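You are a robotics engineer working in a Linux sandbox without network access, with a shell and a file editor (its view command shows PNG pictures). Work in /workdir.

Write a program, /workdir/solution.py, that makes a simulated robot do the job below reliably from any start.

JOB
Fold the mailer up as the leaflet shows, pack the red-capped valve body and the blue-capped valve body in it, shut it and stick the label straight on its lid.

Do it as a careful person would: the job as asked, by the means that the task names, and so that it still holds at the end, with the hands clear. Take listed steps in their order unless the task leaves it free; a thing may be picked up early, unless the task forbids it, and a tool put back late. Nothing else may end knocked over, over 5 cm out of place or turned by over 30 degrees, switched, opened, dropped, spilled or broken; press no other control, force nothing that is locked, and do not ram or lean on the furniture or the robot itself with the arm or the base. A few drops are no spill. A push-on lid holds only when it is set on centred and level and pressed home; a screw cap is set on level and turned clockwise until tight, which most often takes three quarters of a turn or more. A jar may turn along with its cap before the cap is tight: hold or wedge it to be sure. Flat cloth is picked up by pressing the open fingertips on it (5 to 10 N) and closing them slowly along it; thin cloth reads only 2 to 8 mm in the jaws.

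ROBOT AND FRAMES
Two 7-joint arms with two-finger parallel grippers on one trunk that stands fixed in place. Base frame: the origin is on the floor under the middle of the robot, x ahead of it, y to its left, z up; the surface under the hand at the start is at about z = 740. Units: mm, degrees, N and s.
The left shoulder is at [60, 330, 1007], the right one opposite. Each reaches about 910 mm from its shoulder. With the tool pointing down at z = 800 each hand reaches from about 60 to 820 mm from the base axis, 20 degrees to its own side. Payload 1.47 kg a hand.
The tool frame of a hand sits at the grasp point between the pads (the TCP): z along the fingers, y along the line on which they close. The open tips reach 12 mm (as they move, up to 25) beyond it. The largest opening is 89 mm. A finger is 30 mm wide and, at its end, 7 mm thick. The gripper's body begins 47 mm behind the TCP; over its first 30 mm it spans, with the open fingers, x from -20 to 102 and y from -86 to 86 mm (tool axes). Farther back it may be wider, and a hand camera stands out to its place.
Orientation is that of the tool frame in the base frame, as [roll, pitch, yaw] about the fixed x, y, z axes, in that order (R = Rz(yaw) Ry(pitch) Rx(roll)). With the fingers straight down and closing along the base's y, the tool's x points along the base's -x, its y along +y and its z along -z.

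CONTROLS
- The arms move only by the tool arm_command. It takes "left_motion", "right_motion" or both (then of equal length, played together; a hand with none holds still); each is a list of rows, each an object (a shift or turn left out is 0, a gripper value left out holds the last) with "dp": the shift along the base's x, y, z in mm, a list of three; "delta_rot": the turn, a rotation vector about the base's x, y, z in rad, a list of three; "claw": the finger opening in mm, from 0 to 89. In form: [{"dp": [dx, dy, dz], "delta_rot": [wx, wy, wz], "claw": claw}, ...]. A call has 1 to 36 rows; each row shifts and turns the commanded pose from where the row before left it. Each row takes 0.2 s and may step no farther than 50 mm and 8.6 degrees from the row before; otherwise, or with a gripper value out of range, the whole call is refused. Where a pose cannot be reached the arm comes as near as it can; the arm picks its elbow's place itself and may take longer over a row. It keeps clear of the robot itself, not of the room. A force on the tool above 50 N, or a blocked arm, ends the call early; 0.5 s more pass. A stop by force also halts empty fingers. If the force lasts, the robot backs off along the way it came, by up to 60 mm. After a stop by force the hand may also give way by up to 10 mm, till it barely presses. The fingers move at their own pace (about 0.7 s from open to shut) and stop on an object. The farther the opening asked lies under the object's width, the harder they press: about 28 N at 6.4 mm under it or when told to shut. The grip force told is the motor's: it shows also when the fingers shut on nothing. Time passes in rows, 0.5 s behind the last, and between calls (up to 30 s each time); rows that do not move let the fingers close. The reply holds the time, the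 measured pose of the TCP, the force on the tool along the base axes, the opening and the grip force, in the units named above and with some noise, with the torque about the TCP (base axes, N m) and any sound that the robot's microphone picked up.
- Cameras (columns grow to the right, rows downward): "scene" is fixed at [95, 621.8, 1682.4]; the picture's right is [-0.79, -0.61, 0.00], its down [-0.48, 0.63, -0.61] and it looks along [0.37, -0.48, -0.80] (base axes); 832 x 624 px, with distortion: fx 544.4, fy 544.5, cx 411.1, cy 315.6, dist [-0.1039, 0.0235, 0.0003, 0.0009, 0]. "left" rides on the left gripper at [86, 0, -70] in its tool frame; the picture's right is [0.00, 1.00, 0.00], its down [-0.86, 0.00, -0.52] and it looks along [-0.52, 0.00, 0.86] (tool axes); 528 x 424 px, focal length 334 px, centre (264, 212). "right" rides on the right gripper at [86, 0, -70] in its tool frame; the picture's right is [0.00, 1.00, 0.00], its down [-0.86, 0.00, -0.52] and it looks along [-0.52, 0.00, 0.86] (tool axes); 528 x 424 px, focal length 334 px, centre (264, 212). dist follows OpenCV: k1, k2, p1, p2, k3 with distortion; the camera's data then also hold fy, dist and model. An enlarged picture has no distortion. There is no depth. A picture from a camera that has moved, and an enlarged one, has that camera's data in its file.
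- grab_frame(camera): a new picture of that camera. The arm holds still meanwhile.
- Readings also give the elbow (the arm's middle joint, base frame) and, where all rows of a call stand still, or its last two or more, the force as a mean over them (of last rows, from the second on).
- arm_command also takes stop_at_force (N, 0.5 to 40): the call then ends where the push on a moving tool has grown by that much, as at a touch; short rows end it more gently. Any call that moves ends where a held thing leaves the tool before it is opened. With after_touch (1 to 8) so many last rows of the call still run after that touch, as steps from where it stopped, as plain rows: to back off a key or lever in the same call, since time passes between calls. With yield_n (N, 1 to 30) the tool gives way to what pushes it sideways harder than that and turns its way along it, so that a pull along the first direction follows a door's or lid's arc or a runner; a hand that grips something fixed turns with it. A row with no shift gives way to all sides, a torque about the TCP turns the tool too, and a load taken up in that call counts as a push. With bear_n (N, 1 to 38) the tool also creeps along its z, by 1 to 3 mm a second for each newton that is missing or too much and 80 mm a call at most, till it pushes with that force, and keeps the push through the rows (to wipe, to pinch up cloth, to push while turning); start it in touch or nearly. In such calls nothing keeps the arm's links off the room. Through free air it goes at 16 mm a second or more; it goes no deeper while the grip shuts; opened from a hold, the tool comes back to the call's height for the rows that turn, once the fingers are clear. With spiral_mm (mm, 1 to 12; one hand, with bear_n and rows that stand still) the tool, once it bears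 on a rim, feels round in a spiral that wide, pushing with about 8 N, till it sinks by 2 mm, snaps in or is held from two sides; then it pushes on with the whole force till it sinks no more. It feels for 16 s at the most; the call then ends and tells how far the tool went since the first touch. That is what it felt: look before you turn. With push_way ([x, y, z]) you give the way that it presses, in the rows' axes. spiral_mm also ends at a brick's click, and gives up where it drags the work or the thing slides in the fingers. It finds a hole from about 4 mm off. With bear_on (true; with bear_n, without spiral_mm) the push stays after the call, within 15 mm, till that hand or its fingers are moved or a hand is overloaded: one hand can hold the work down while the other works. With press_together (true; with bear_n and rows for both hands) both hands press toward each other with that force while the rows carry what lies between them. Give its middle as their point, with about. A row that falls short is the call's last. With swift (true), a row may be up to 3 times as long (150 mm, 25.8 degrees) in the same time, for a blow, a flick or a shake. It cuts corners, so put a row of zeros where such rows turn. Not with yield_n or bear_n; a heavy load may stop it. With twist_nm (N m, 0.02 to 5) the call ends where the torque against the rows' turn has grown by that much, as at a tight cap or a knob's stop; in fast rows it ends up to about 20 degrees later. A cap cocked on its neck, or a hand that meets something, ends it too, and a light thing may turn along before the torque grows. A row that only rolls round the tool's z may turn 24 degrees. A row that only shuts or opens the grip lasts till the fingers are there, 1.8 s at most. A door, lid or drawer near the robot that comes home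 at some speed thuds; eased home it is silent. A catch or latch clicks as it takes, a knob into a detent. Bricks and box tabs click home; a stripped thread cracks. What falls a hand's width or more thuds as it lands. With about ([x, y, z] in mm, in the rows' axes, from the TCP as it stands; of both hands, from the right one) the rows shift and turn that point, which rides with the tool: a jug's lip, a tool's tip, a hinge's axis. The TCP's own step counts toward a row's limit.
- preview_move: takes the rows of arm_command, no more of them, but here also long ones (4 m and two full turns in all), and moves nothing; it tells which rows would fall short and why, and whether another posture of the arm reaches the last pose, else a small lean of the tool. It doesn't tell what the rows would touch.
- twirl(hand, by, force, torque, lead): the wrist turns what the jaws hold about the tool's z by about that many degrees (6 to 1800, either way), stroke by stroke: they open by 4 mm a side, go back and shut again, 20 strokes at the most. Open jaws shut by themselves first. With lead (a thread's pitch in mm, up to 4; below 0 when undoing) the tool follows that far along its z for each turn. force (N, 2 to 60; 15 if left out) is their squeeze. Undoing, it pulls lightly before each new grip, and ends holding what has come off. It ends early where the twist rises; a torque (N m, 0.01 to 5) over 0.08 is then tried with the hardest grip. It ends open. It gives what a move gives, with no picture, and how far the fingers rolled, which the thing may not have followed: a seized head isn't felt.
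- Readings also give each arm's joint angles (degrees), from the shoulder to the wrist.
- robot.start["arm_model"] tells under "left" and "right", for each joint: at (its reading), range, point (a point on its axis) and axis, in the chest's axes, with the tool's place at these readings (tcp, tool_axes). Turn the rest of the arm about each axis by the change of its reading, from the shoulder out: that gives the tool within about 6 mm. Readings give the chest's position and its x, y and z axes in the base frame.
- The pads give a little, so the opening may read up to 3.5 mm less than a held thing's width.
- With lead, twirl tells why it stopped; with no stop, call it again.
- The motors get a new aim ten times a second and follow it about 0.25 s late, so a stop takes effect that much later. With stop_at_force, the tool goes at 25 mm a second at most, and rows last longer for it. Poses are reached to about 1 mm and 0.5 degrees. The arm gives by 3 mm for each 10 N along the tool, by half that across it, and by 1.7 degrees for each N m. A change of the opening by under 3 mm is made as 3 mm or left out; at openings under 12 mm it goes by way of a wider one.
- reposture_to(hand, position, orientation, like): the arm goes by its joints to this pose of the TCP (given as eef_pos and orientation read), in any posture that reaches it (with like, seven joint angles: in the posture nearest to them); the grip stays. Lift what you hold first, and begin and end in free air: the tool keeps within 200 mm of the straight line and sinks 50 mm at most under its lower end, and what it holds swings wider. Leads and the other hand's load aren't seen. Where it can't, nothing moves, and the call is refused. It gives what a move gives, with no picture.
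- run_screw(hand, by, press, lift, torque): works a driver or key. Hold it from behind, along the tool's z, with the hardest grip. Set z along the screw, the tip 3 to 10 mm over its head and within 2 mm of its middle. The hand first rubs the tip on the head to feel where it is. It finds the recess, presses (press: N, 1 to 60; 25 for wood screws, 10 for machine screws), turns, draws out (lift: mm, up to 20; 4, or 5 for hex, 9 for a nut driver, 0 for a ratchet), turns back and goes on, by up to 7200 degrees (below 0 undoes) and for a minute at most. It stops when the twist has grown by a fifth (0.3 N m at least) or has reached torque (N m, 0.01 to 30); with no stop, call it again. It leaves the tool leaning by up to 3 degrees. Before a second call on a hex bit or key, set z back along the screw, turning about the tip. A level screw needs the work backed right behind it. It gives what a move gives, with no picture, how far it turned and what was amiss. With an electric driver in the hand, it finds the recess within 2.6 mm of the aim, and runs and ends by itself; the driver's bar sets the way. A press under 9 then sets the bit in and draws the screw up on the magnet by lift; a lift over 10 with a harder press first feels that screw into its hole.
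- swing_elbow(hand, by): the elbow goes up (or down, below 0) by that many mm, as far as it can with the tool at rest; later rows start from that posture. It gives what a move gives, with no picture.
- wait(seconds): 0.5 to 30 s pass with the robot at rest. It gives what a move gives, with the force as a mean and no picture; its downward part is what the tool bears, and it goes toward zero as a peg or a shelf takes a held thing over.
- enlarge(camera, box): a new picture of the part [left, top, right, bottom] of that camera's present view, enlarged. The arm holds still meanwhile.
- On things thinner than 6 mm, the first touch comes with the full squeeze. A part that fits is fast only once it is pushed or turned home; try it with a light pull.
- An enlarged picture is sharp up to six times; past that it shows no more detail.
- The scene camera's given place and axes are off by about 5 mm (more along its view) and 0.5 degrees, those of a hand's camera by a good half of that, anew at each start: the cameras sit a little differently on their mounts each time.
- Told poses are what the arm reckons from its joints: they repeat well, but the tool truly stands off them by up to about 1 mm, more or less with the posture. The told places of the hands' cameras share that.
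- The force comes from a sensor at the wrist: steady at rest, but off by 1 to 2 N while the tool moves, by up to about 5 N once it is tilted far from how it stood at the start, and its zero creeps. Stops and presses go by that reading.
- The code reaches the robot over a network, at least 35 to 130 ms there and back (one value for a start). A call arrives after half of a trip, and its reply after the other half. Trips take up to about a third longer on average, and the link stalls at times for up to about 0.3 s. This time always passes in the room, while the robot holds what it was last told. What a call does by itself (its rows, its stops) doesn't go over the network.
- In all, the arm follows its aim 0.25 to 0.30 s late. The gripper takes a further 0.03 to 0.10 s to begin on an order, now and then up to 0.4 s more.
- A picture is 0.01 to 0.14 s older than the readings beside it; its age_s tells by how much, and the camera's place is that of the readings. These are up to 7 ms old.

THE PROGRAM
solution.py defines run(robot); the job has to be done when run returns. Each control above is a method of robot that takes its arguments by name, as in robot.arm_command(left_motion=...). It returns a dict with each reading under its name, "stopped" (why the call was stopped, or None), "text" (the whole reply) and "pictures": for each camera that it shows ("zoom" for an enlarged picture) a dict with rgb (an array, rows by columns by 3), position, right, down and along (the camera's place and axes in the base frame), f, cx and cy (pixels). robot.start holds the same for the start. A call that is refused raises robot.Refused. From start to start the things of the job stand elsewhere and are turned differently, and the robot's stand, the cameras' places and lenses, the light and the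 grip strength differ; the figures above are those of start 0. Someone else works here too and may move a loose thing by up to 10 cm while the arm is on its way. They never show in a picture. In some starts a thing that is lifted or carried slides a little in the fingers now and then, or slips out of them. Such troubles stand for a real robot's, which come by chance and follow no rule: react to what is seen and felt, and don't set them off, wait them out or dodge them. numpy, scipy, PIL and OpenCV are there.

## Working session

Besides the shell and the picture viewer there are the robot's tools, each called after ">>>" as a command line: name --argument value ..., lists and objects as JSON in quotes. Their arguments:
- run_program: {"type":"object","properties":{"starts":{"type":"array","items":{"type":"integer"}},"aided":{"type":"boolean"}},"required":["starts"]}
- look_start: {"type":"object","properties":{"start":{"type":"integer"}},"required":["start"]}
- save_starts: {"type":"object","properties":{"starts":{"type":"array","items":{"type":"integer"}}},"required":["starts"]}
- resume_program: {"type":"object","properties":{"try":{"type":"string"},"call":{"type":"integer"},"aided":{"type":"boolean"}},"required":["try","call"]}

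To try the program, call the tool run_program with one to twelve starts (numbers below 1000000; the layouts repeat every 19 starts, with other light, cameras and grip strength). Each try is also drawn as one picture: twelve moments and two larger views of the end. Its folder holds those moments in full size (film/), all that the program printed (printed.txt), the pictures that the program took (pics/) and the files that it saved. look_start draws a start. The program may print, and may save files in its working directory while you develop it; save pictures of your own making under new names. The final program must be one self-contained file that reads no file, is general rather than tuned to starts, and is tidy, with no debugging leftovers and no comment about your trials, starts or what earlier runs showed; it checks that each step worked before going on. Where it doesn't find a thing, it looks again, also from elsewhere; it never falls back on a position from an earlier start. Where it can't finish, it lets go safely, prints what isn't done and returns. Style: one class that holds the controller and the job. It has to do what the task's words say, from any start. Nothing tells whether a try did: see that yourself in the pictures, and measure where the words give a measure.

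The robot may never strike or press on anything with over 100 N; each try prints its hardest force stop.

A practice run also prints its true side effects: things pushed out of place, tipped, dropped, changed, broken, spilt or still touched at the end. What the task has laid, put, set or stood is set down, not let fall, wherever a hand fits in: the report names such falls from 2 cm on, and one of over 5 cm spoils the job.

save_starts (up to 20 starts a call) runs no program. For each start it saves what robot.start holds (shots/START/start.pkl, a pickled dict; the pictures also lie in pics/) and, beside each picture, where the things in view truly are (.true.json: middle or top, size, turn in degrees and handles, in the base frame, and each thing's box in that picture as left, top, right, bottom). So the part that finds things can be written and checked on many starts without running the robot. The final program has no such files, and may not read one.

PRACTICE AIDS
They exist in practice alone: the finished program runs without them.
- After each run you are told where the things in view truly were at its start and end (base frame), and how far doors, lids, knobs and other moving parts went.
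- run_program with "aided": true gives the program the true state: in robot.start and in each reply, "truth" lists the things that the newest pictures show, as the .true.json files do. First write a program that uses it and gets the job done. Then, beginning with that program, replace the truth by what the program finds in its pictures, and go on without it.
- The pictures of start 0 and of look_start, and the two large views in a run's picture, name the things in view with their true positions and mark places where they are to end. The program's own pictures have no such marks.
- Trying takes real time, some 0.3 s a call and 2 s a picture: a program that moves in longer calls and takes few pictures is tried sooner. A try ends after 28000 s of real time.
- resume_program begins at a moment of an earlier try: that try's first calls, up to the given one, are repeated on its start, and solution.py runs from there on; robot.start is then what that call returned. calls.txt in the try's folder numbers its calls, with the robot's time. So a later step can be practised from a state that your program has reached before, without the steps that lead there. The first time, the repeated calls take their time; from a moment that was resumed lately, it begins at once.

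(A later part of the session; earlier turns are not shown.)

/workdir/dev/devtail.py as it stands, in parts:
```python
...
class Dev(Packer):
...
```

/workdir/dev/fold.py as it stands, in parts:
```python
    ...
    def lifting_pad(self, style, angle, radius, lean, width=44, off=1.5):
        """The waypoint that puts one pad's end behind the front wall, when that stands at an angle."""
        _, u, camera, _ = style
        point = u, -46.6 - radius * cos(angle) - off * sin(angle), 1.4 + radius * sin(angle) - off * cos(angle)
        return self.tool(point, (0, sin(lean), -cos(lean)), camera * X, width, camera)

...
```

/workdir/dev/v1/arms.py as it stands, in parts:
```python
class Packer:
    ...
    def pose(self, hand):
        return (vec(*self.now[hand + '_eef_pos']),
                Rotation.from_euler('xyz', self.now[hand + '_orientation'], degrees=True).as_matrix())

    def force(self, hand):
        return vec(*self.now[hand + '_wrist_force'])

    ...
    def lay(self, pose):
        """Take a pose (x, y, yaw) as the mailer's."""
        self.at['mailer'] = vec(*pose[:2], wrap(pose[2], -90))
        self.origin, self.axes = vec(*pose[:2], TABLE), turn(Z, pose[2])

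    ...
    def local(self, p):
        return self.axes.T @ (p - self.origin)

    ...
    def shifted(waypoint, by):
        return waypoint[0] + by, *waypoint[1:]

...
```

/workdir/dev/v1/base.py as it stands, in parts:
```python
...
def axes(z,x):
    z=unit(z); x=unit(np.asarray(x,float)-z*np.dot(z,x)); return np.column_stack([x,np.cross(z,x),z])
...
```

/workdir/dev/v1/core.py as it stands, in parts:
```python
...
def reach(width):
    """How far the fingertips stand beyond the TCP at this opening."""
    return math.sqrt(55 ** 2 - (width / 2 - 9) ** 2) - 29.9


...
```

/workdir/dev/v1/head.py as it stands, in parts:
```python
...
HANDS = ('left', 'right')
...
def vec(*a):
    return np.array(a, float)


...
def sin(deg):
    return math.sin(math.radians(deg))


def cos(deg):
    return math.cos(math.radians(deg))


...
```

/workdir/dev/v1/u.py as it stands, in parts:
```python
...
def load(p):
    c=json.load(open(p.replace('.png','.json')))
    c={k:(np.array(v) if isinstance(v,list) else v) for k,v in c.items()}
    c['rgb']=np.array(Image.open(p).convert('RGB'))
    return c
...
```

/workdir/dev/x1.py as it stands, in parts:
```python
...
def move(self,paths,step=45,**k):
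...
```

```bash
cd /workdir; cat dev/see.py
```

```text
    # ---------------------------------------------------------------- looking

    def view(self, hand):
        picture = self.robot.grab_frame(camera=hand)['pictures'][hand]
        if hand not in self.bench:
            light = np.log(picture['rgb'].reshape(-1, 3)[::7] + np.float32(8))
            light = light[light.mean(1) > np.percentile(light.mean(1), 25)]
            warmth = light[:, 0] - light[:, 2]
            self.bench[hand] = np.median(light[warmth <= np.median(warmth)], 0)
        view = dict(tints(picture['rgb'], self.bench[hand]), rgb=picture['rgb'], error=self.mount[hand],
                    position=vec(*picture['position']), f=picture['f'], centre=vec(picture['cx'], picture['cy']),
                    axes=np.column_stack([picture[k] for k in ('right', 'down', 'along')]))
        self.keep(hand, view)
        return view

    def look(self, hand, target, distance, azimuth, lean):
        """A view of a point, with the camera on the hand's side given by azimuth (positive is outward)."""
        out = turn(Z, -SIDE[hand] * azimuth) @ X
        r = frame(out * sin(lean) - Z * cos(lean), out)
        self.travel(hand, [(target - r @ (EYE + distance * SIGHT), r, OPEN)])
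        return self.view(hand)

    def spot(self, name, views, near=None):
        """Note where the views show a thing, anywhere or near a pose; tells whether they do."""
        tint, shape, step, low, high = THINGS[name]
        if near is not None:
            low, high = np.r_[near[:2] - 130, low[2]], np.r_[near[:2] + 130, high[2]]
        pose = search(views, tint, shape, step, low, high)
        if pose is None:
            return False
        pose, share, _ = fit(views, tint, shape, pose)
        self.log('spot', name, pose, round(share, 2), self.true(name))
        if share > .35:
            self.at[name] = pose
        return share > .35

    def find(self, hand, name, views=()):
        """Locate a thing in these views, or else from one place after another."""
        last = [self.at[name][:2]] if name in self.at else []
        spots = last + [(x, -SIDE[hand] * y) for x, y in ((520, 150), (380, 400), (640, 400), (380, 0), (640, 0))]
        if views and self.spot(name, views):
            return
        for (x, y), azimuth in zip(spots, (-80, 0) * 3):
            if self.spot(name, [self.look(hand, vec(x, y, TABLE), 480, azimuth, 35)]):
                return
        raise Trouble('the %s is not to be seen' % name)

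    def survey(self):
        """Find everything on the bench and calibrate both cameras on the flat mailer."""
        views = {h: [self.look(h, vec(480, -330 * SIDE[h], TABLE), 540, 90, 25)] for h in HANDS}
        self.find('right', 'mailer', views['left'] + views['right'])
        for hand in HANDS:
            self.calibrate(hand)
            views[hand].append(self.look(hand, vec(620, -330 * SIDE[hand], TABLE), 560, -20, 45))
        self.find('right', 'label', views['right'])
        for name in VALVES:
            self.find('left', name, views['left'])
        self.spot('leaflet', views['left'])
        self.edge = self.bench_edge(views['left'][0], views['right'][0])

    def calibrate(self, hand):
        for attempt in range(3):
            self.lay(self.at['mailer'])
            views = [self.look(hand, self.place(0, 50, 0), 400, *stance) for stance in ((90, 10), (-90, 35))]
            pose, share, error = fit(views, 'card', BLANK, self.at['mailer'], calibrate=True)
            self.log('calibrate', hand, pose, round(share, 2), error, self.true('mailer'))
            if share > .65:
                self.mount[hand] += error
                return self.lay(pose)
            self.find(hand, 'mailer', views[1:])
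        raise Trouble('the flat mailer is not seen clearly')

    def bench_edge(self, *views):
        """The x of the bench's front edge, where the colour changes all along a line."""
        xs, ys = np.arange(205, 540, 2), np.arange(100, 560, 6)
        steps = []
        for view, hand in zip(views, HANDS):
            pixels = project(view, np.stack(np.broadcast_arrays(xs[:, None], -SIDE[hand] * ys, TABLE), -1))
            light = np.stack([sample(np.log(c + 8.), pixels) for c in np.moveaxis(view['rgb'], 2, 0)], -1)
            steps.append(np.nanmedian(light[5:] - light[:-5], 1) @ vec((.3, 2), (.3, 0), (.3, -2)))
        steps = np.linalg.norm(steps, axis=2).mean(0)
        self.log('edge', xs[steps.argmax()] + 5, steps.max().round(3), np.median(steps).round(3))
        return xs[steps.argmax()] + 5 if steps.max() > .06 else xs[0]

    def matches(self, *views):
        """Correct the mailer's pose by these views; tells whether they show it about there."""
        pose, share, _ = fit(views, 'card', self.shape, self.at['mailer'])
        self.log('match', pose, round(share, 2), 'was', self.at['mailer'], self.true('mailer'))
        if share > .35:
            self.lay(pose)
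        return share > .35

    def locate(self, hand):
        """Look down on the mailer, note its pose and give the view."""
        for stance in (420, -90, 35), (450, -20, 31), (540, -90, 35):
            view = self.look(hand, self.place(70 * SIDE[hand], 10, 0), *stance)
            if self.matches(view):
                return view
            pose = search([view], 'card', self.shape, 10, self.at['mailer'] - (130, 130, 40), self.at['mailer'] + (130, 130, 40))
            if pose is not None and fit([view], 'card', self.shape, pose)[1] > .35:
                self.lay(pose)
                self.matches(view)
                return view
        raise Trouble('the mailer does not look as it should')

    def lean(self, view):
        """How steeply the back wall and the lid stand."""
        angle = slant(view, self.at['mailer'], BACK_PANELS[:4], 46.6, range(0, 101, 2))
        self.log('lean', angle, self.T.get('mailer back wall', {}).get('now'), self.T.get('mailer lid', {}).get('now'))
        return angle

    def stand_out(self, hand, flaps):
        """Whether one of these flaps on the right, or its twin on the hand's side, is still seen unfolded."""
        s = SIDE[hand]
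        view = self.look(hand, self.place(130 * s, 130, 0), 420, -90, 35)
        probes = [posed((flap + flap.mean(0)) / 2 * (s, 1, 1), self.at['mailer']) for flap in flaps]
        self.log('stand out', [np.nan_to_num(sample(view['card'], project(view, p))).mean().round(2).item() for p in probes])
        return any(np.nan_to_num(sample(view['card'], project(view, p))).mean() > .7 for p in probes)

    # ---------------------------------------------------------------- making room

    def obstacles(self, valves=()):
        """Points round the label's feeder, the leaflet and these valves."""
        things = [('label', FEEDER), ('leaflet', LEAFLET)] + [(name, VALVE) for name in valves]
        return np.vstack([posed(outline(shape, 15)[0], self.at[name]) for name, shape in things if name in self.at])

    def route(self, stage, shape, start, valves=()):
        """Poses that take the mailer past the obstacles to a place with room for a stage, as near as may be."""
        taken, borne, regions = STAGES[stage]
        obstacles = self.obstacles(valves)
        poses = np.vstack([lattice(region, (12, 12, 3)) for region in regions])
        if any(all(a - 4 <= p <= b + 4 for p, (a, b) in zip(start, region)) for region in regions):
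            poses = np.vstack([poses, start])
        room = np.minimum(clearance(taken, poses, obstacles).min(1), (posed(borne, poses)[..., 0].min(1) - self.edge) * 2 + 25)
        far = np.abs(poses - start) @ (1, 1, 4)
        goal = poses[np.argmax(np.minimum(room, 40) + np.minimum(room, 20) - far / 25 - 15 * (far > 0))]
        self.log('place', stage, goal, 'room', room[(poses == goal).all(1)][0].round())
        detours = lattice([(-120, 120), (-120, 120), (-.5, .5)], (30, 30, .25)) * (1, 1, goal[2] - start[2]) * (goal != start).any()
        vias = (start + goal) / 2 + detours
        ways = np.concatenate([np.linspace(start, vias, 9, axis=1)[:, 1:], np.linspace(vias, goal, 9, axis=1)[:, 1:]], 1)
        room = clearance(shape, ways, obstacles).min(1).reshape(len(vias), -1)
        strain = np.maximum(0, 20 - room).sum(1) + np.maximum(0, self.edge + 5 - ways[..., 0]).sum(1)
        best = np.argmin(strain + np.abs(detours) @ (.1, .1, .2))
        if detours[best].any() or room[best].min() < 20: self.log('route', detours[best], 'room', room[best].min().round())
        return ways[best]

    def make_room(self):
        """Move the valves out of the way of the folding that is still to come."""
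        way = self.route('back wall', REAR, self.at['mailer'])
        onward = self.route('sides', STANDING, way[-1])
        taken = [(FRONT_ROOM if self.shape is BLANK else REAR, self.at['mailer']), (REAR, way), (FLAPS, onward),
                 (STAGES['back wall'][0], way[-1]), (STAGES['sides'][0], onward[-1])]

        def room(points):
            return np.min([clearance(shape, poses, points).min(0) for shape, poses in taken], 0)

        spots = lattice([(max(self.edge + 70, 300), 720), (100, 540)], (10, 10))
        for attempt in range(6):
            rooms = {name: room(self.at[name][None])[0] for name in VALVES}
            name, other = sorted(rooms, key=rooms.get)
            if rooms[name] > 60:
                return
            self.park(name, spots, room(spots), self.at[other])
        raise Trouble('there is no room to fold the mailer')

    # ---------------------------------------------------------------- the valves

    def take_valve(self, name, azimuth):
        """Grip a valve by its top cap, with the camera at the azimuth that suits the valve's yaw."""
        def grip(height):
            x, y, yaw = self.at[name]
            return vec(x, y, TABLE + height + reach(30)), frame(-Z, turn(Z, azimuth(yaw)) @ X), 56

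        for attempt in range(4):
            self.travel('left', [grip(170), grip(33)])
            for height in 170, 85, 85, 85, 85:
                self.move({'left': grip(height)}, step=30)
                aimed = self.at[name]
                if not self.spot(name, [self.view('left')], aimed):
                    self.find('left', name)
                    break
                if height < 100 and np.linalg.norm((self.at[name] - aimed)[:2]) < 3:
                    self.move({'left': [grip(33)] * 2}, step=18)
                    self.move({'left': (None, None, 0)})
                    self.feel('left', name)
                    if 22 < self.now['left_width'] < 35:
                        self.held['left'] = 15
                        return
                    self.move({'left': [grip(33)] * 3 + [grip(170)]})
                    break
        raise Trouble('the %s is not to be gripped' % name)

    def set_down(self, name, way, put):
        """Carry the held valve along a way, lower it until it stands and see where it is."""
        try:
            self.move({'left': way + [self.shifted(put, 9 * Z)]}, step=25)
            self.move({'left': self.shifted(put, -4 * Z)}, step=2, stop_at_force=2)
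            self.feel('left', 'put')
        except Trouble as trouble:
            print('Carrying the %s: %s.' % (name, trouble))
        self.held.clear()
        self.at[name] = vec(*self.aim['left'][0][:2], self.at[name][2])
        self.move({'left': [(None, None, 44)] * 2 + [self.lifted('left', 190)]}, step=30)
        self.find('left', name, [self.view('left')])

    def park(self, name, spots, room, other):
        """Set a valve down at the nearest of these spots that has room."""
        start = self.at[name][:2]
        passing = np.linalg.norm(np.linspace(start, spots, 12)[2:] - other[:2], axis=2).min(0)
        apart = np.linalg.norm(spots[:, None] - self.obstacles()[:, :2], axis=2).min(1)
        room = np.min([room - 80, passing - 90, apart - 90], 0)
        spot = spots[np.argmax(np.minimum(room, 0) * 10 - np.linalg.norm(spots - start, axis=1))]
        self.log('park', name, spot)
        self.take_valve(name, lambda yaw: -100)
        p, r = self.aim['left']
        put = vec(*spot, p[2]), r, None
        self.set_down(name, [(p + 12 * Z, r, None), self.shifted(put, 12 * Z)], put)

    def pack(self, name):
        """Stand a valve in its half of the tray."""
        def twist(yaw):
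            return wrap(self.at['mailer'][2] - yaw, -20, 180)

        def slot(yaw):
            return self.place(VALVES[name], 4, 0) + 11.5 * turn(Z, yaw)[:, 1]

        self.withdraw('right')
        self.release()
        self.locate('left')
        self.take_valve(name, lambda yaw: -105 - (twist(yaw) + 20) * 2 / 9)
        (p, r), yaw = self.aim['left'], self.at[name][2]
        put = vec(*slot(yaw + twist(yaw))[:2], p[2] + 3), turn(Z, twist(yaw)) @ r, None
        u, v, z = self.local(p + 92 * Z)
        round_lid = [(self.place(min(u, -290), v, z), r, None), (self.place(-290, -10, z), put[1], None)] * int(v > 45)
        self.set_down(name, [(p + 92 * Z, r, None), *round_lid, self.shifted(put, 89 * Z)], put)
        yaw = self.at[name][2]
        self.log('packed', self.local(vec(*self.at[name][:2], 0)), wrap(twist(yaw), 0, 180))
        if np.linalg.norm(self.at[name][:2] - slot(yaw)[:2]) > 10 or abs(wrap(twist(yaw), 0, 180)) > 15:
            raise Trouble('the %s is not in its place' % name)
        self.loose.remove(name)
```

```bash
cd /workdir; cat dev/vision.py
```

```text
# -------------------------------------------------------------------- shapes: lists of flat faces, z above the bench

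def flat(corners, z=2.5):
    return np.array([(u, v, z) for u, v in corners], float)


def oblong(u0, u1, v0, v1, z=2.5):
    return flat([(u0, v0), (u1, v0), (u1, v1), (u0, v1)], z)


def upright(a, b, top):
    return vec((*a, 0), (*b, 0), (*b, top), (*a, top))


def disc(radius, z):
    return flat([(radius * cos(a), radius * sin(a)) for a in range(0, 360, 20)], z)


def mirrored(*faces):
    return [face * vec(s, 1, 1) for face in faces for s in (-1, 1)]


def hinged(faces, v, angle):
    """Faces turned about the crease that runs across the mailer at v."""
    return [(face - v * Y) @ turn(X, angle).T + v * Y for face in faces]


FLAP = flat([(108, -47.5), (183.5, -47.5), (190, -43.5), (262, -40.5), (262, 40.5), (190, 43.5), (183.5, 47.5), (108, 47.5)])
EAR = flat([(104, 49.7), (146.2, 49.7), (146.2, 103.7), (121, 118.7), (104, 118.7)])
WING = flat([(96, 122.5), (112, 126), (129, 134), (146, 146), (162, 161), (162, 173), (153, 182), (96, 202)])
COVER = flat([(-96.5, 121), (96.5, 121), (96.5, 209.5), (91.5, 209.5), (91.5, 258), (85, 272), (71, 277),
              (-71, 277), (-85, 272), (-91.5, 258), (-91.5, 209.5), (-96.5, 209.5)])
BACK_PANELS = [oblong(-104.7, 104.7, 46, 121.4), COVER, *mirrored(WING, EAR)]
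FRONT_PANELS = [oblong(-104.7, 104.7, -120.7, -46), *mirrored(EAR * vec(1, -1, 1))]
FLAPS = [oblong(-108, 108, -46.6, 46.6), *mirrored(FLAP)]
REAR = FLAPS + BACK_PANELS
BLANK = REAR + FRONT_PANELS
FRONT = upright((-105, -48), (105, -48), 74)
ROLLED = [upright((111, -47.5), (111, 47.5), 76), oblong(99.5, 111, -44, 44, 77)]
BACK = hinged(BACK_PANELS, 46.6, 60)[0]
STANDING = FLAPS + [upright((-146, -48), (146, -48), 74), BACK]
HALF = [FLAPS[0], (FLAP - 108 * X) @ turn(Y, 18) + 108 * X, FRONT, BACK, *mirrored(*ROLLED)[::2]]
TRAY = [FLAPS[0], FRONT, BACK, *mirrored(*ROLLED)]
WALLS = [FLAPS[0], FRONT, *mirrored(*ROLLED), upright((-105, 48), (105, 48), 77)]
AJAR = WALLS + hinged([oblong(-96.5, 96.5, 121, 209.5)] + hinged([COVER[3:-1]], 209.5, 51), 46.6, 88)
BOX = WALLS + [oblong(-104.7, 104.7, -44, 48, 77)]
VALVE = [disc(15, 54), disc(15, 44), oblong(-12, 12, -39, -27, 15), *mirrored(oblong(27, 39, -12, 12, 15))]
LABEL = [oblong(-50, 50, -35, 35, 75)]
FEEDER = [oblong(-60, 60, -35, 107, 75)]
LEAFLET = [vec((-210, 0, 0), (210, 0, 0), (210, 96, 265), (-210, 96, 265))]

VALVES = {'red valve': 43, 'blue valve': -43}

# Each thing's tint, shape, search step, and the lowest and highest pose at which it is sought.
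THINGS = {'mailer': ('card', BLANK, 20, (200, -350, -180), (800, 350, 180)),
          'red valve': ('red', VALVE, 6, (180, -250, -180), (850, 650, 180)),
          'blue valve': ('blue', VALVE, 6, (180, -250, -180), (850, 650, 180)),
          'label': ('paper', LABEL, 8, (200, -650, -180), (850, -50, 0)),
          'leaflet': ('paper', LEAFLET, 16, (500, 200, -125), (1000, 600, -55))}

# For each stage: the room that card and hands take, the points that the bench has to bear,
# and the ranges of x, y and yaw in which the arms can do it.
WING_ROOM = [flat([(0, -100), (205, -65), (310, 100), (310, 270), (0, 170)]), flat([(0, 110), (-205, -30), (-205, -65), (0, -100)])]
FRONT_ROOM = BLANK + [oblong(-110, 110, -260, 25)]
FLOOR = flat([(-108, -40), (108, -40)])
STAGES = {
    'back wall': (BLANK + [flat([(-90, -120), (-215, 225), (-170, 245), (50, 300), (165, 300), (165, 235)])], FLOOR + 55 * Y,
                  [((390, 430), (-80, 100), (-95, -87)), ((345, 385), (0, 200), (-110, -100)),
                   ((340, 420), (-160, -110), (-90, -80)), ((430, 450), (-60, 0), (-89, -85))]),
    'sides': (mirrored(flat([(0, -110), (300, -105), (300, 80), (190, 125), (0, 150)])), FLOOR,
              [((430, 560), (-150, 180), (-96, -84))]),
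    'tuck': ([flat([(205, -65), (205, -30), (90, 160), (-250, 185), (-315, -35), (0, -115)])], FLOOR,
             [((400, 490), (-50, 160), (-92, -86)), ((440, 570), (60, 160), (-82, -74))]),
    'left wing': ([face * vec(-1, 1, 1) for face in WING_ROOM] + [flat([(0, 0), (-490, -20), (-490, 290), (-170, 250)])], FLOOR,
                  [((380, 490), (-100, 100), (-79, -72)), ((360, 400), (-160, 40), (-88, -80)), ((470, 560), (-40, 160), (-68, -60))]),
    'right wing': (WING_ROOM, FLOOR,
                   [((380, 490), (-100, 100), (-108, -101)), ((360, 400), (-40, 160), (-100, -92)), ((470, 560), (-160, 40), (-120, -112))]),
    'label': ([flat([(-110, -50), (170, -170), (260, -130), (230, -40), (110, 50), (-110, 50)])], FLOOR,
              [((460, 540), (-60, 120), (-88, -80))])}


# -------------------------------------------------------------------- pictures

def posed(points, poses):
    """Points of a shape in the base frame, for one pose (x, y, yaw) or an array of them."""
    x, y, yaw = np.moveaxis(np.asarray(poses, float)[..., None], -2, 0)
    c, s = np.cos(np.radians(yaw)), np.sin(np.radians(yaw))
    u, v, z = points.T
    return np.stack([x + c * u - s * v, y + s * u + c * v, TABLE + z + 0 * x], -1)


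def project(view, points, change=0):
    """Pixels of base-frame points, allowing for the camera's offset on its mount (mm, degrees)."""
    error = view['error'] + change
    d = ((points - view['position']) @ view['axes'] - error[:3]) @ Rotation.from_rotvec(np.radians(error[3:])).as_matrix()
    return view['f'] * d[..., :2] / np.maximum(d[..., 2:], 1) + view['centre']


def sample(image, pixels):
    """The image's values at an array of pixels, and nan outside it."""
    values = map_coordinates(image, [pixels[..., 1].ravel(), pixels[..., 0].ravel()], order=1, cval=np.nan)
    return values.reshape(pixels.shape[:-1])


def outline(shape, spacing):
    """Points along the faces' edges, with the way along each edge and the way out of its face."""
    points, along, out = [], [], []
    for face in shape:
        ends = np.roll(face, -1, 0)
        normal = unit(np.cross(face, ends).sum(0))
        for a, b in zip(face, ends):
            n = max(1, round(np.linalg.norm(b - a) / spacing))
            points += [a + (b - a) * (k + .5) / n for k in range(n)]
            along += [unit(b - a)] * n
            out += [np.cross(unit(b - a), normal)] * n
    return np.array(points), np.array(along), np.array(out)


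def tints(rgb, bench):
    """How much each pixel looks like card, paper or a coloured cap, from 0 to 1."""
    light = np.log(cv2.GaussianBlur(rgb.astype('f4'), (0, 0), .7) + 8) - bench
    r, g, b = np.moveaxis(light, 2, 0)
    pale = cv2.morphologyEx(light.min(2), cv2.MORPH_CLOSE, np.ones((5, 5)))
    return {name: np.clip(.5 + level / ramp, 0, 1) for name, level, ramp in (
        ('card', np.minimum(r - b - .28, .6 - r + g), .2), ('red', r - g - .5, .2), ('blue', b - r - .45, .2),
        ('paper', pale - np.median(pale) - .33, .2))}


def search(views, tint, shape, step, low, high):
    """The pose (x, y, yaw) between low and high at which the shape's outline best parts the tint from the rest."""
    def seen(points):
        return sum(np.nan_to_num(sample(v[tint], project(v, points)), nan=.5) - .5 for v in views)

    span = max(np.abs(face[:, :2]).max() for face in shape)
    steps = vec(step, step, math.degrees(step / span) * 1.5)
    poses = lattice(zip(low, high), steps)
    poses = poses[seen(posed(np.array([face.mean(0) for face in shape]), poses)).mean(1) > 0]
    if not len(poses):
        return None
    points, _, out = outline(shape, span / 4)
    around = lattice([(-1, 1)] * 3, [.5] * 3)
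    for k in 1, .5, .25:
        scores = [(seen(posed(points - k * step * out, part)) - seen(posed(points + k * step * out, part))).sum(1)
                  for part in np.array_split(poses, len(poses) // 2000 + 1)]
        best = poses[np.concatenate(scores).argmax()]
        poses = best + around * steps * k
    return best


def edges(view, tint, shape, pose, within, error):
    """The silhouette's points in the picture, their normals there, and the tint's edge beside each (nan if none)."""
    points, along, out = outline(shape, 5)
    at, ahead, beyond = (project(view, posed(p, pose), error) for p in (points, points + along, points + out))
    normals = (ahead - at) @ vec((0, 1), (-1, 0))
    normals *= (np.sign(((beyond - at) * normals).sum(1)) / np.linalg.norm(normals, axis=1))[:, None]
    covered = np.zeros(view[tint].shape, 'f4')
    for face in shape:
        cv2.fillPoly(covered, [np.rint(16 * project(view, posed(face, pose), error)).astype('i4')], 1, shift=4)
    free = np.max([sample(covered, at + k * normals) for k in (2, within + 1)], 0) < .5
    free &= (points[:, 2] < 100) | (tint != 'card')  # The upright lid sways, so it only counts for what it hides.
    points, at, normals = points[free], at[free], normals[free]
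    offsets = np.arange(-within, within + .1, .5)
    across = sample(view[tint], at[:, None] + offsets[:, None] * normals[:, None])
    crisp = (across[:, 0] > .7) & (across[:, -1] < .3)
    return points, normals, at + normals * np.where(crisp, across.mean(1) * (2 * within + .5) - within - .25, np.nan)[:, None]


def fit(views, tint, shape, pose, doubt=(50, 50, 20), calibrate=False):
    """Settle a shape on the tint's edges. Gives its pose, the share of its silhouette that matches, the camera's error."""
    state = start = np.r_[pose, np.zeros(7)]
    doubts = np.r_[doubt, .5, np.maximum(1e-3, calibrate * vec(3, 3, 5, .3, .3, 0))]

    def misses(s):
        return s[3] + np.concatenate([((project(v, posed(p, s[:3]), s[4:]) - edge) * n).sum(1)
                                      for v, (p, n, edge) in zip(views, found)])

    for within in 9, 9, 6, 4, 3, 3:
        found = [edges(v, tint, shape, state[:3], within, state[4:]) for v in views]
        for _ in range(2):
            miss = misses(state)
            slopes = np.nan_to_num([(misses(state + d) - miss) * 100 for d in np.eye(10) / 100])
            weights = np.nan_to_num(.2 / (1 + (3 * miss / within) ** 2))
            state = state - np.linalg.solve(slopes * weights @ slopes.T + np.diag(doubts ** -2.),
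                                            slopes * weights @ np.nan_to_num(miss) + (state - start) / doubts ** 2)
    return state[:3], (np.abs(misses(state)) < 2).sum() / max(len(miss), 12), state[4:]


def slant(view, pose, faces, v, angles):
    """The angle about the crease at v at which the faces' outline best parts the card from the rest."""
    def contrast(angle):
        points, _, out = outline(hinged(faces, v, angle), 8)
        inner, outer = (sample(view['card'], project(view, posed(points + k * out, pose))) for k in (-4, 4))
        return np.nansum(inner - outer)

    return abs(max(angles, key=contrast))


def clearance(shape, poses, points):
    """How far each base-frame point lies outside the shape's plan, for each of its poses."""
    plan = np.zeros((300, 300), 'u1')
    for face in shape:
        cv2.fillPoly(plan, [np.rint(face[:, :2] / 5 + 150).astype('i4')], 1)
    room = 5 * (cv2.distanceTransform(1 - plan, cv2.DIST_L2, 5) - cv2.distanceTransform(plan, cv2.DIST_L2, 5))
    poses = np.reshape(poses, (-1, 1, 3))
    local = ((points[:, :2] - poses[..., :2]) @ (1, 1j)) * np.exp(-1j * np.radians(poses[..., 2]))
    return np.nan_to_num(sample(room, np.stack([local.real, local.imag], -1) / 5 + 150), nan=300)


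def lattice(ranges, steps):
    """Evenly spaced poses or places within the ranges."""
    lines = [np.linspace(a, b, math.ceil((b - a) / step) + 1) for (a, b), step in zip(ranges, steps)]
    return np.stack(np.meshgrid(*lines), -1).reshape(-1, len(lines))


def wrap(angle, middle=0, period=360):
    return (angle - middle + period / 2) % period - period / 2 + middle
```

```bash
cd /workdir; dev/ps 16 13 14 072; echo; W=150 dev/ps 15 1 1 072; echo; W=150 dev/ps 18 1 1 072
```

```text
662 #### 13 laying the label on
666 spot label [340.5 -404.3 -112.8] 1.0 true [340. -405. -113.]
671 match [456.7 106.3 -89.2] 0.89 was [460.1 107.1 -88.8] true [458. 106. -89.]
671 slew 54
679 r [522. -160. 78.] F [-0.8 0.2 11.3] w 0.8
686 right hand out of reach, approached as far as the arm can: row 5 (row 5: the arm would meet the robot's body; short by 20
686 RETRY laying the label on an arm does not reach
686 458,106,741/-89/0 bw=91 fw=89 liw=92 llw=93 lwt=87 l=92 riw=96 rlw=94 rwt=83 tf=88
696 spot label [542.2 -441.2 -140.9] 0.29 true [390. -449. 108.]
700 spot label [448.4 -348. -81. ] 0.01 true [478. -201. -33.]
704 spot label [547.7 -464.7 -145.1] 0.07 true [420. -452. 47.]
708 spot label [612.3 -650. -9.4] 0.0 true [600. -442. -78.]
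710 spot label [387.6 -99.4 -145.7] 0.32 true [405. -43. -6.]
714 spot label [584. -151. -156.] 0.01 true [589. -50. 1.]
714 RETRY laying the label on the label is not to be seen
714 458,106,741/-89/0 bw=91 fw=89 liw=92 llw=93 lwt=87 l=92 riw=96 rlw=94 rwt=83 tf=88
723 spot label [555.8 -449. -158.7] 0.32 true [377. -456. 44.]
727 spot label [430.8 -355.6 -141.5] 0.01 true [482. -188. -85.]
731 spot label [524.6 -489.8 -118.5] 0.16 true [416. -452. 52.]
734 spot label [629.5 -636.1 -58.1] 0.01 true [595. -442. -45.]
738 spot label [590. -39.8 -79.5] 0.01 true [428. -61. 100.]
742 spot label [620.1 -234. -141.4] 0.0 true [593. -48. -27.]
742 RETRY laying the label on the label is not to be seen
742 458,106,741/-89/0 bw=91 fw=89 liw=92 llw=93 lwt=87 l=92 riw=96 rlw=94 rwt=83 tf=88
746 TROUBLE laying the label on

47 #### 1 raising the front wall
47 place back wall [385. 0. -107.5] room 82.0
47 place sides [430. 3.2 -96. ] room 82.0
47 park red valve [390. 390.]
52 spot red valve [363.3 320.7 -128.5] 0.66 true [363.1 319.9 -128. ]
53 spot red valve [363.1 319.4 -128.5] 0.56 true [363.1 319.9 -128. ]
56 red valve l [-302.7 -153.5 33.7] F [0.1 -0.6 0. ] w 30.7
59 put l [-378.1 -149.4 33.8] F [-0. -0.2 -2.6] w 30.7
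62 spot red valve [390.4 391.3 -128.6] 0.66 true [390.1 390.9 -128. ]
62 park blue valve [560. 370.]
67 spot blue valve [550.2 310.9 29.5] 0.73 true [549.2 309. 30. ]
69 spot blue valve [550. 309.4 29.4] 0.59 true [549.2 309. 30. ]
72 blue valve l [-348.7 27.8 33.2] F [-0.1 -0.4 0.1] w 30.7
75 put l [-409.5 18.9 33.1] F [-0.1 -0. -2.4] w 30.7
77 spot blue valve [560.1 371.5 29.4] 0.72 true [559.2 370. 30. ]
80 style ('left', -32, 1, 17) 9.780695683130773
98 match [418.4 -15.3 -107.1] 0.62 was [418.5 -15. -107.5] true [418. -15. -107.]
101 r [-30.4 -4.5 6.2] F [5.1 -1. 37.1] w 89.3
104 level True -5.0
108 edge l [-31.5 -98. 1.8] F [-2.7 -9.2 11.4] w 46.1
110 stopped in row 4 (right hand): the force on the tool passed its limit at 50 N (the readings are from after the stop); the commande
110 RETRY raising the front wall a hand meets something
110 421,-15,741/-108/0
122 place back wall [385. 0. -107.5] room 82.0
122 place sides [430. 3.2 -96. ] room 82.0
124 style ('left', -32, 1, 17) 9.003298106550986
138 match [421.2 -15. -107.5] 0.58 was [418.4 -15.3 -107.1] true [421. -15. -108.]
141 r [-29.9 -3.8 6.4] F [5.1 0. 36.7] w 89.3
144 level True -5.0
147 edge l [-31.9 -97.6 1.9] F [0.8 -11.4 8.8] w 46.1
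148 stopped in row 3 (left hand): the held thing left the tool; the commanded pose is now the measured one
149 10 l [-32.6 -96.5 12.8] F [0.8 -13.8 -0.3] w 46.4
149 1.9057902292672304
151 21 l [-33.2 -93.5 26.8] F [-1.1 -16.5 0.2] w 46.7
151 3.125930198728295
153 32 l [-33. -89. 42.] F [-3.6 -18.1 4.3] w 47.3
153 3.1752483261997173
159 scoop l [-32.8 -92.9 22.3] F [0.1 -2. -0.7] w 44.1
176 match [419.7 -15.2 -107.8] 0.79 was [421.2 -15. -107.5] true [419. -16. -108.]
176 front 54
176 end 419,-16,742/-108/0 fw=57

53 #### 1 raising the front wall
53 place back wall [390. -32. -87.] room 113.0
53 place sides [430. -32.1 -87. ] room 72.0
54 style ('right', 32, -1, 17) 4.242743667805911
72 match [365.9 -27.8 -88.4] 0.54 was [367.6 -29.8 -88.1] true [368. -31. -89.]
76 l [30.2 -4.2 6.7] F [-4.5 -1.7 37.5] w 89.2
79 level True -6.8
83 edge r [31.6 -96.6 0.4] F [-2.4 -11.3 5.1] w 46.1
84 stopped in row 3 (left hand): the force on the tool passed its limit at 50 N (the readings are from after the stop); the commanded
84 RETRY raising the front wall a hand meets something
84 370,-31,741/-88/0
96 place back wall [390. -32. -89.7] room 101.0
96 place sides [430. -32.1 -90. ] room 85.0
98 style ('right', 32, -1, 17) 3.8699971852800417
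111 match [368.2 -30.5 -88. ] 0.55 was [365.9 -27.8 -88.4] true [370. -31. -88.]
114 l [29.8 -4. 6.9] F [-5.2 0.1 37.1] w 89.2
118 level True -6.7
122 edge r [31.6 -96.5 0.6] F [-2.4 -11.8 4.9] w 46.3
123 stopped in row 3 (right hand): the held thing left the tool; the commanded pose is now the measured one
124 10 r [32.3 -94.6 14.2] F [-0.6 -12.6 -0.4] w 46.3
124 3.7438570716927067
126 21 r [32.8 -91.6 27.4] F [1.6 -16.3 1. ] w 47.2
126 4.802639294673848
127 32 r [32.8 -86.3 43.3] F [4.6 -18.6 5.2] w 47.2
127 4.962994574667721
133 scoop r [31.4 -92.5 21.2] F [1.3 0.4 0.4] w 44.0
152 match [370. -31. -87.8] 0.77 was [368.2 -30.5 -88. ] true [369. -30. -88.]
152 front 52
152 end 369,-30,742/-88/0 fw=55
```

```bash
cd /workdir; W=150 dev/ps 10 6 6 072; ls runs/072_start10 runs/072_start10/pics | head -60 | tr '\n' ' '
```

```text
341 #### 6 rolling the right side over
347 match [431.6 180.1 -96.2] 0.41 was [431.4 181.1 -96.5] true [431. 181. -96.]
347 place sides [431.6 180.1 -96.2] room 41.0
355 pinch l [-60.4 -46.4 45.5] F [0.5 -1.1 2.2] w 3.0
364 match [431.8 177.6 -96.4] 0.49 was [431.6 180.1 -96.2] true [432. 180. -96.]
364 grip off [-2.3 -0.8 0. ]
374 l [-105.9 -45.9 73.7] F [0.2 -2.7 24.8] w 3.0
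382 r [63.4 -12.4 57.6] F [-0.6 -0.6 0.8] w 0.0
382 l [-67.2 -42. 53.7] F [-6.6 -1. 25.9] w 2.7
399 r [104.8 0.6 78.7] F [-0.1 0.3 0.5] w 79.4
401 r [82.4 4.1 43.7] F [-0.1 0.2 0.2] w 54.7
404 False r [104.3 4. 31.2] F [-5.4 1.1 0. ] w 8.4
410 False r [98.1 7. 66. ] F [-0.2 1.5 12.2] w 0.0
414 False r [105.4 5.1 23.7] F [-2.3 1.4 1.2] w 8.7
420 False r [99.2 6.8 65.8] F [-0.6 2.1 12.2] w 0.0
424 False r [104.9 4.7 22.8] F [-0.7 0.3 -0.3] w 8.7
429 False r [98.3 6.6 66. ] F [0.3 1.4 13.3] w 0.0
434 False r [105.7 5.1 24.5] F [-1.1 -0.2 0.5] w 8.7
440 False r [98.3 7.1 68. ] F [-0.1 1. 14.9] w 0.0
443 RETRY rolling the right side over the tab does not go into its slot
443 439,186,742/-95/0 fw=89 liw=93 lwt=86 rbe=76 rfe=74 row=14
458 match [433.5 185.1 -93.2] 0.49 was [431.8 177.6 -96.4] true [434. 186. -93.]
458 place sides [430. 180. -93.] room 55.0
466 pinch l [-60.6 -46.1 45.7] F [0.3 0.7 1.3] w 3.0
473 match [429.9 177.8 -92.9] 0.48 was [430. 180. -93.] true [430. 181. -93.]
473 grip off [-2.2 0.1 0. ]
482 l [-105. -46.4 65.9] F [1.1 0.1 1.3] w 3.0
490 r [61.6 -11.4 59.1] F [-2.1 -0.1 4.5] w 0.0
490 l [-62.8 -45.5 49.1] F [-2.3 -0.6 7.2] w 2.7
507 r [105. -0.6 78.6] F [-0.3 -0.3 0.6] w 79.4
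509 r [83.3 3.8 43.2] F [1.6 -0.1 3.1] w 55.1
511 stopped in row 4 (right hand): the held thing left the tool; the commanded pose is now the measured one
514 False r [105.5 4.3 32.5] F [-2.2 -0.1 1.4] w 12.2
516 heard: click
516 end 432,177,742/-93/0 fw=90 liw=93 lwt=87 riw=98 rwt=81
runs/072_start10: calls.txt film film.png log.txt pics printed.txt solution.py state0.pkl state1.pkl state10.pkl state11.pkl state12.pkl state13.pkl state14.pkl state2.pkl state3.pkl state4.pkl state5.pkl state6.pkl state7.pkl state8.pkl state9.pkl views.pkl  runs/072_start10/pics: 000_left.json 000_left.png 000_right.json 000_right.png 000_scene.json 000_scene.png 006_left.json 006_left.png 010_right.json 010_right.png 013_left.json 013_left.png 019_left.json 019_left.png 023_left.json 023_left.png 027_right.json 027_right.png 032_right.json 032_right.png 037_right.json 037_right.png 038_scene.json 038_scene.png 044_left.json 044_left.png 046_left.json 046_left.png 053_left.json 053_left.png 059_left.json 059_left.png 062_left.json 062_left.png 
```

```bash
cd /workdir; ls runs/072_start10/pics | grep zoom | head; ls runs/072_start10/film; awk '$2>360 && $2<385' runs/072_start10/calls.txt | cut -c1-200; grep -n "" runs/072_start10/printed.txt | head -20 | cut -c1-200; dev/ps 10 0 1 072 | grep -E "spot|park|place"
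```

```text
284_zoom.json
284_zoom.png
00_0s.png
01_46s.png
02_82s.png
03_140s.png
04_208s.png
05_280s.png
06_421s.png
07_548s.png
08_646s.png
09_722s.png
10_790s.png
11_868s.png
206 361.4 s arm_command
207 363.1 s reposture_to
208 364.5 s arm_command
209 364.7 s grab_frame
210 366.0 s arm_command
211 367.4 s reposture_to
212 368.7 s arm_command
213 371.8 s arm_command
214 374.5 s arm_command
215 378.2 s arm_command
216 381.7 s arm_command
217 384.4 s wait
1:Trouble in rolling the right side over: the tab does not go into its slot.
13 spot mailer [391. 183. -95.7] 0.72 true [394. 180. -95.]
45 spot label [640.6 -265.3 -72.7] 1.0 true [641. -265. -73.]
45 spot red valve [642.2 296.4 -15. ] 0.96 true [642.8 296.2 -14. ]
45 spot blue valve [591.4 442.8 -89.3] 0.99 true [590.5 443. -90. ]
45 spot leaflet [774.5 394.3 -106.9] 0.68
48 place back wall [385. 176.5 -100. ] room 47.0
48 place sides [430. 180. -96.] room 137.0
48 park red valve [680.2 420. ]
52 spot red valve [642.5 296.1 -14.6] 0.88 true [642.8 296.2 -14. ]
54 spot red valve [642.3 294.5 -14.5] 0.7 true [642.8 296.2 -14. ]
62 spot red valve [676. 404.9 -20.8] 0.88 true [676.1 403.7 -21. ]
62 park blue valve [620.5 490. ]
68 spot blue valve [591.1 443.7 -89.9] 0.82 true [590.5 443. -90. ]
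70 spot blue valve [590.6 441.8 -89.7] 0.71 true [590.5 443. -90. ]
79 spot blue valve [620.7 491.8 -89.8] 0.8 true [620.5 491.2 -89. ]
```

View /workdir/runs/072_start10/film/06_421s.png

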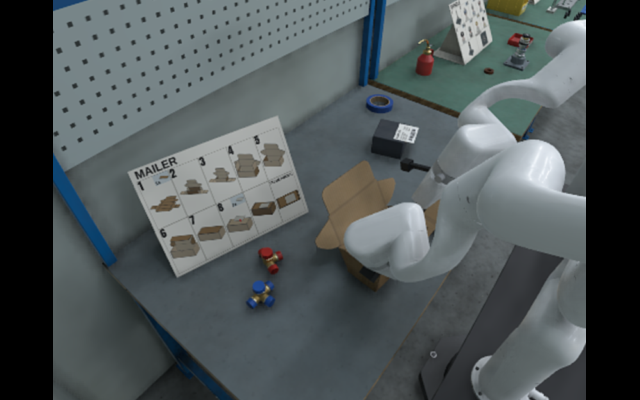

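```bash
cd /workdir; W=150 dev/ps 10 3 5 072; python3 - <<'P'
import json
for k in (209,):
    import glob
    for f in glob.glob('runs/072_start10/pics/%03d_*.json'%k):
        print(f, {a:b for a,b in json.load(open(f)).items() if a in('position',)})
P
```

```text
198 #### 3 folding the right ears
202 place sides [430. 180. -96.] room 43.0
208 match [429. 181. -96.1] 0.46 was [430. 180. -96.] true [429. 181. -96.]
208 grip off [0.3 1.4 0. ]
216 r [131.3 -0. 16.7] F [2.2 -0.5 -0.8] w 39.9
221 r [130.8 1.6 17.4] F [1.5 1.3 0.3] w 40.3
223 r [134.4 0.8 17.8] F [1.3 -0.4 -1.5] w 44.1
225 r [79.7 2. 22.6] F [1.5 0.1 1. ] w 35.7
238 stand out [0.0, 0.03999999910593033]
238 end 430,182,741/-96/0 bw=61 fw=90 rbe=76 rfe=86
239 #### 4 folding the left ears
244 match [430. 182.3 -95.9] 0.46 was [429. 181. -96.1] true [430. 182. -96.]
244 place sides [430. 182.3 -95.9] room 43.0
253 pinch r [60. -46.9 45.6] F [0. -0.2 2.6] w 3.0
261 match [430.6 181.6 -96.4] 0.46 was [430. 182.3 -95.9] true [430. 182. -96.]
261 grip off [-0.2 -0.1 0. ]
270 l [-130.2 0. 16.7] F [-2.4 -0.7 -0.3] w 39.5
274 l [-130.5 1.1 16.6] F [-1.5 0.7 0. ] w 39.5
278 stopped in row 9 (left hand): the held thing left the tool; the commanded pose is now the measured one
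278 l [-134.5 1.3 19.2] F [-1.8 -0.3 -1.8] w 44.8
280 l [-80.2 1. 22.1] F [-1.6 -0.3 -0.4] w 34.6
293 stand out [0.0, 0.0]
293 end 432,181,742/-96/0 bw=58 fw=89 lbe=76 lfe=86 rbe=76 rfe=86
295 #### 5 rolling the left side over
296 place sides [430.6 181.6 -96.4] room 41.0
299 match [431.4 181.1 -96.5] 0.47 was [430.6 181.6 -96.4] true [432. 181. -96.]
299 grip off [0.5 -0.3 0.2]
308 r [102.6 -46.1 68.2] F [-1.3 -0.8 3.1] w 3.0
315 l [-62.4 -11.7 60.6] F [1.7 -1.9 8.4] w 0.0
315 r [59.7 -47.1 46.1] F [0.2 -0.2 0.1] w 2.7
331 l [-106. -0.1 79.5] F [-0.1 -0. 0.1] w 80.6
333 l [-82.8 3.7 42.7] F [0.3 0.6 0.4] w 54.7
336 False l [-105.5 4.2 31.3] F [3.1 0.4 0.6] w 9.1
338 heard: click
339 end 431,181,742/-96/0 fw=90 liw=99 lwt=80 rbe=76 rfe=86 row=18
```

```bash
cd /workdir; awk '$2>98 && $2<113' runs/072_start15/calls.txt | cut -c1-200; awk '$2>72 && $2<86' runs/072_start18/calls.txt | cut -c1-200; for r in 066 067 071 072; do for d in runs/${r}_start*; do echo -n "$d "; grep -E "^[0-9]+ (edge [lr]|10 [lr]|style)" $d/log.txt | head -3 | cut -d' ' -f2- | sed 's/ w .*//' | cut -c1-60 | tr '\n' '|'; echo; done; done
```

```text
68 99.3 s arm_command
69 101.2 s arm_command
70 102.7 s arm_command
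71 104.2 s arm_command
72 106.5 s arm_command
73 108.5 s arm_command
74 110.0 s arm_command
75 110.1 s enlarge
76 112.1 s arm_command
40 72.1 s wait
41 72.2 s grab_frame
42 72.4 s grab_frame
43 73.6 s arm_command
44 75.7 s arm_command
45 77.3 s arm_command
46 79.1 s arm_command
47 80.7 s arm_command
48 82.8 s arm_command
49 83.8 s arm_command
50 84.0 s enlarge
runs/066_start0 style ('left', -32, 1, 25) 6.168590183709597|edge l [-30.8 -97.4 1.7] F [0. -9.9 7.4]|10 l [-31.1 -96. 14.1] F [1.7 -15.4 -0.5]|
runs/066_start1 style ('right', 32, -1, 25) 5.472317347091874|edge r [31.6 -97.6 0.7] F [1.8 -11. 7.2]|10 r [31.9 -96.7 12.8] F [0.6 -13.1 -0.7]|
runs/066_start3 style ('left', 32, 1, 17) 10.872777725006795|edge l [31.8 -97.1 1.6] F [0.1 -11.5 7.8]|10 l [30. -95.1 13.3] F [1.7 -13.9 -0.1]|
runs/067_start2 style ('left', -32, 1, 17) 12.144008673551639|edge l [-31.8 -97.5 1.7] F [-0.7 -10.7 8.5]|10 l [-32.3 -96.3 13. ] F [-0.3 -13.4 -0.2]|
runs/067_start3 style ('left', 32, 1, 17) 10.87566725930135|edge l [31.2 -97. 1.7] F [0.4 -11.4 7.6]|10 l [29.6 -94.8 13.6] F [1.9 -14. 0.1]|
runs/067_start4 style ('left', -32, 1, 17) 8.77450336956747|edge l [-30.9 -97.2 2.4] F [-0.2 -11.8 6.7]|10 l [-32.5 -94.8 14.9] F [1.9 -13.4 0.1]|
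runs/067_start5 style ('left', -32, 1, 17) 5.486573214537202|edge l [-32.6 -97.2 0.9] F [1.2 -10. 4.8]|10 l [-33.4 -95. 13.5] F [0.7 -13.3 -0.5]|
runs/071_start10 style ('right', 32, -1, 25) -4.2006022589504965|edge r [31.1 -98.3 0.8] F [3. -10.7 5.9]|10 r [31.3 -97.5 13. ] F [2.8 -12.1 -0.6]|
runs/071_start11 style ('left', -32, 1, 17) 0.04342798064513431|edge l [-31.7 -96.7 1.4] F [-1.8 -10.4 7.7]|10 l [-32.3 -95.3 12.2] F [-0.4 -13.8 -0.3]|
runs/071_start6 style ('left', -32, 1, 25) 2.578548691440389|edge l [-31.7 -96.8 1.4] F [-3.2 -10.4 8.1]|10 l [-31.6 -95.6 13.3] F [0.6 -14.2 -0.3]|
runs/071_start7 style ('left', -32, 1, 17) -0.6171796015793092|edge l [-31.3 -97.2 2. ] F [-1.8 -10. 7.9]|10 l [-31.6 -96.1 13.5] F [0.5 -13.7 -0.1]|
runs/071_start8 style ('left', -32, 1, 17) 0.6547000469437876|edge l [-32. -96.9 1.7] F [-1.5 -12.4 9.1]|10 l [-32. -96.3 12.2] F [0.5 -14.3 -0.1]|
runs/071_start9 style ('right', 32, -1, 17) 14.480799020435128|edge r [32.2 -97.7 1.4] F [0.5 -9.9 10.3]|10 r [32.3 -96.7 12.3] F [-1.1 -12. -0.2]|
runs/072_start10 style ('left', 70, 1, 17) 8.214089266640842|edge l [70. -97.4 0.6] F [1.3 -11.2 6.7]|10 l [68.3 -95.6 12.7] F [0.4 -12.7 0. ]|
runs/072_start12 style ('right', 32, -1, 17) 14.4807885233258|edge r [32.6 -96.9 2. ] F [0.3 -10.1 8.3]|10 r [32.4 -96. 12.3] F [1. -14.5 0.6]|
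runs/072_start13 style ('left', -32, 1, 17) 12.882970203363442|edge l [-32.2 -97.5 1.8] F [-1.7 -9.9 9.4]|10 l [-33.2 -95.7 13.8] F [0.8 -14.1 0.6]|
runs/072_start14 style ('left', -32, 1, 17) 4.110126391813125|edge l [-31.5 -97.2 0.7] F [-0.3 -10.5 7.2]|10 l [-32.1 -95.5 14. ] F [-0.8 -13.8 -0.4]|
runs/072_start15 style ('left', -32, 1, 17) 9.780695683130773|edge l [-31.5 -98. 1.8] F [-2.7 -9.2 11.4]|style ('left', -32, 1, 17) 9.003298106550986|
runs/072_start16 style ('left', -32, -1, 17) 14.480797197921518|edge l [-32.4 -97.8 1.9] F [2.3 -10.9 4.6]|10 l [-32.1 -96.3 15.3] F [1.4 -14.9 0. ]|
runs/072_start17 style ('left', -32, 1, 25) 9.953454852090587|edge l [-32.3 -96.9 2. ] F [-1.9 -10.7 8.5]|10 l [-31.9 -95.9 13.7] F [0.7 -14.8 -0.4]|
runs/072_start18 style ('right', 32, -1, 17) 4.242743667805911|edge r [31.6 -96.6 0.4] F [-2.4 -11.3 5.1]|style ('right', 32, -1, 17) 3.8699971852800417|
```

```bash
cd /workdir; cat > dev/x2.py <<'P'


def run(robot):
    b = Dev(robot)
    b.lay(vec(418.4, -15.3, -107.1))
    style = ('left', -32, 1, 17); hand = 'left'
    def edge(angle, radius=74, off=1.5):
        return b.lifting_pad(style, angle, radius, 4.5 + .6 * angle, off=off)
    def both(tag):
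        print(tag, *['%s p %s F %s M %s' % (h[0], b.local(b.pose(h)[0] + b.pose(h)[1][:, 2] * reach(b.now[h + '_width'])), b.axes.T @ b.force(h), np.round(vec(*b.now[h + '_moment']), 2)) for h in HANDS])
    both('start')
    a, c = 0, 10
    way = b.axes @ vec(0, cos(5), -sin(5))
    lag = b.aim[hand][0] - b.pose(hand)[0]
    base = (lag @ way) * way + b.pose(hand)[0] - edge(a)[0]
    print('lag', b.axes.T @ lag, 'base', b.axes.T @ base)
    try:
        for c in 2.5, 5, 7.5, 10:
            b.move({hand: [b.shifted(edge(c), base)]}, bear_n=14, push_way=way.tolist())
            both(c); print(b.now['text'].split('\n')[0][:300])
    except Trouble as t:
        both('stop'); print(b.now['text'].split('\n')[0][:600])
P
dev/b x2.py; grep -i -A3 "hardest\|force stop" runs/072_start15/printed.txt | head
```

```text
(no output)
```

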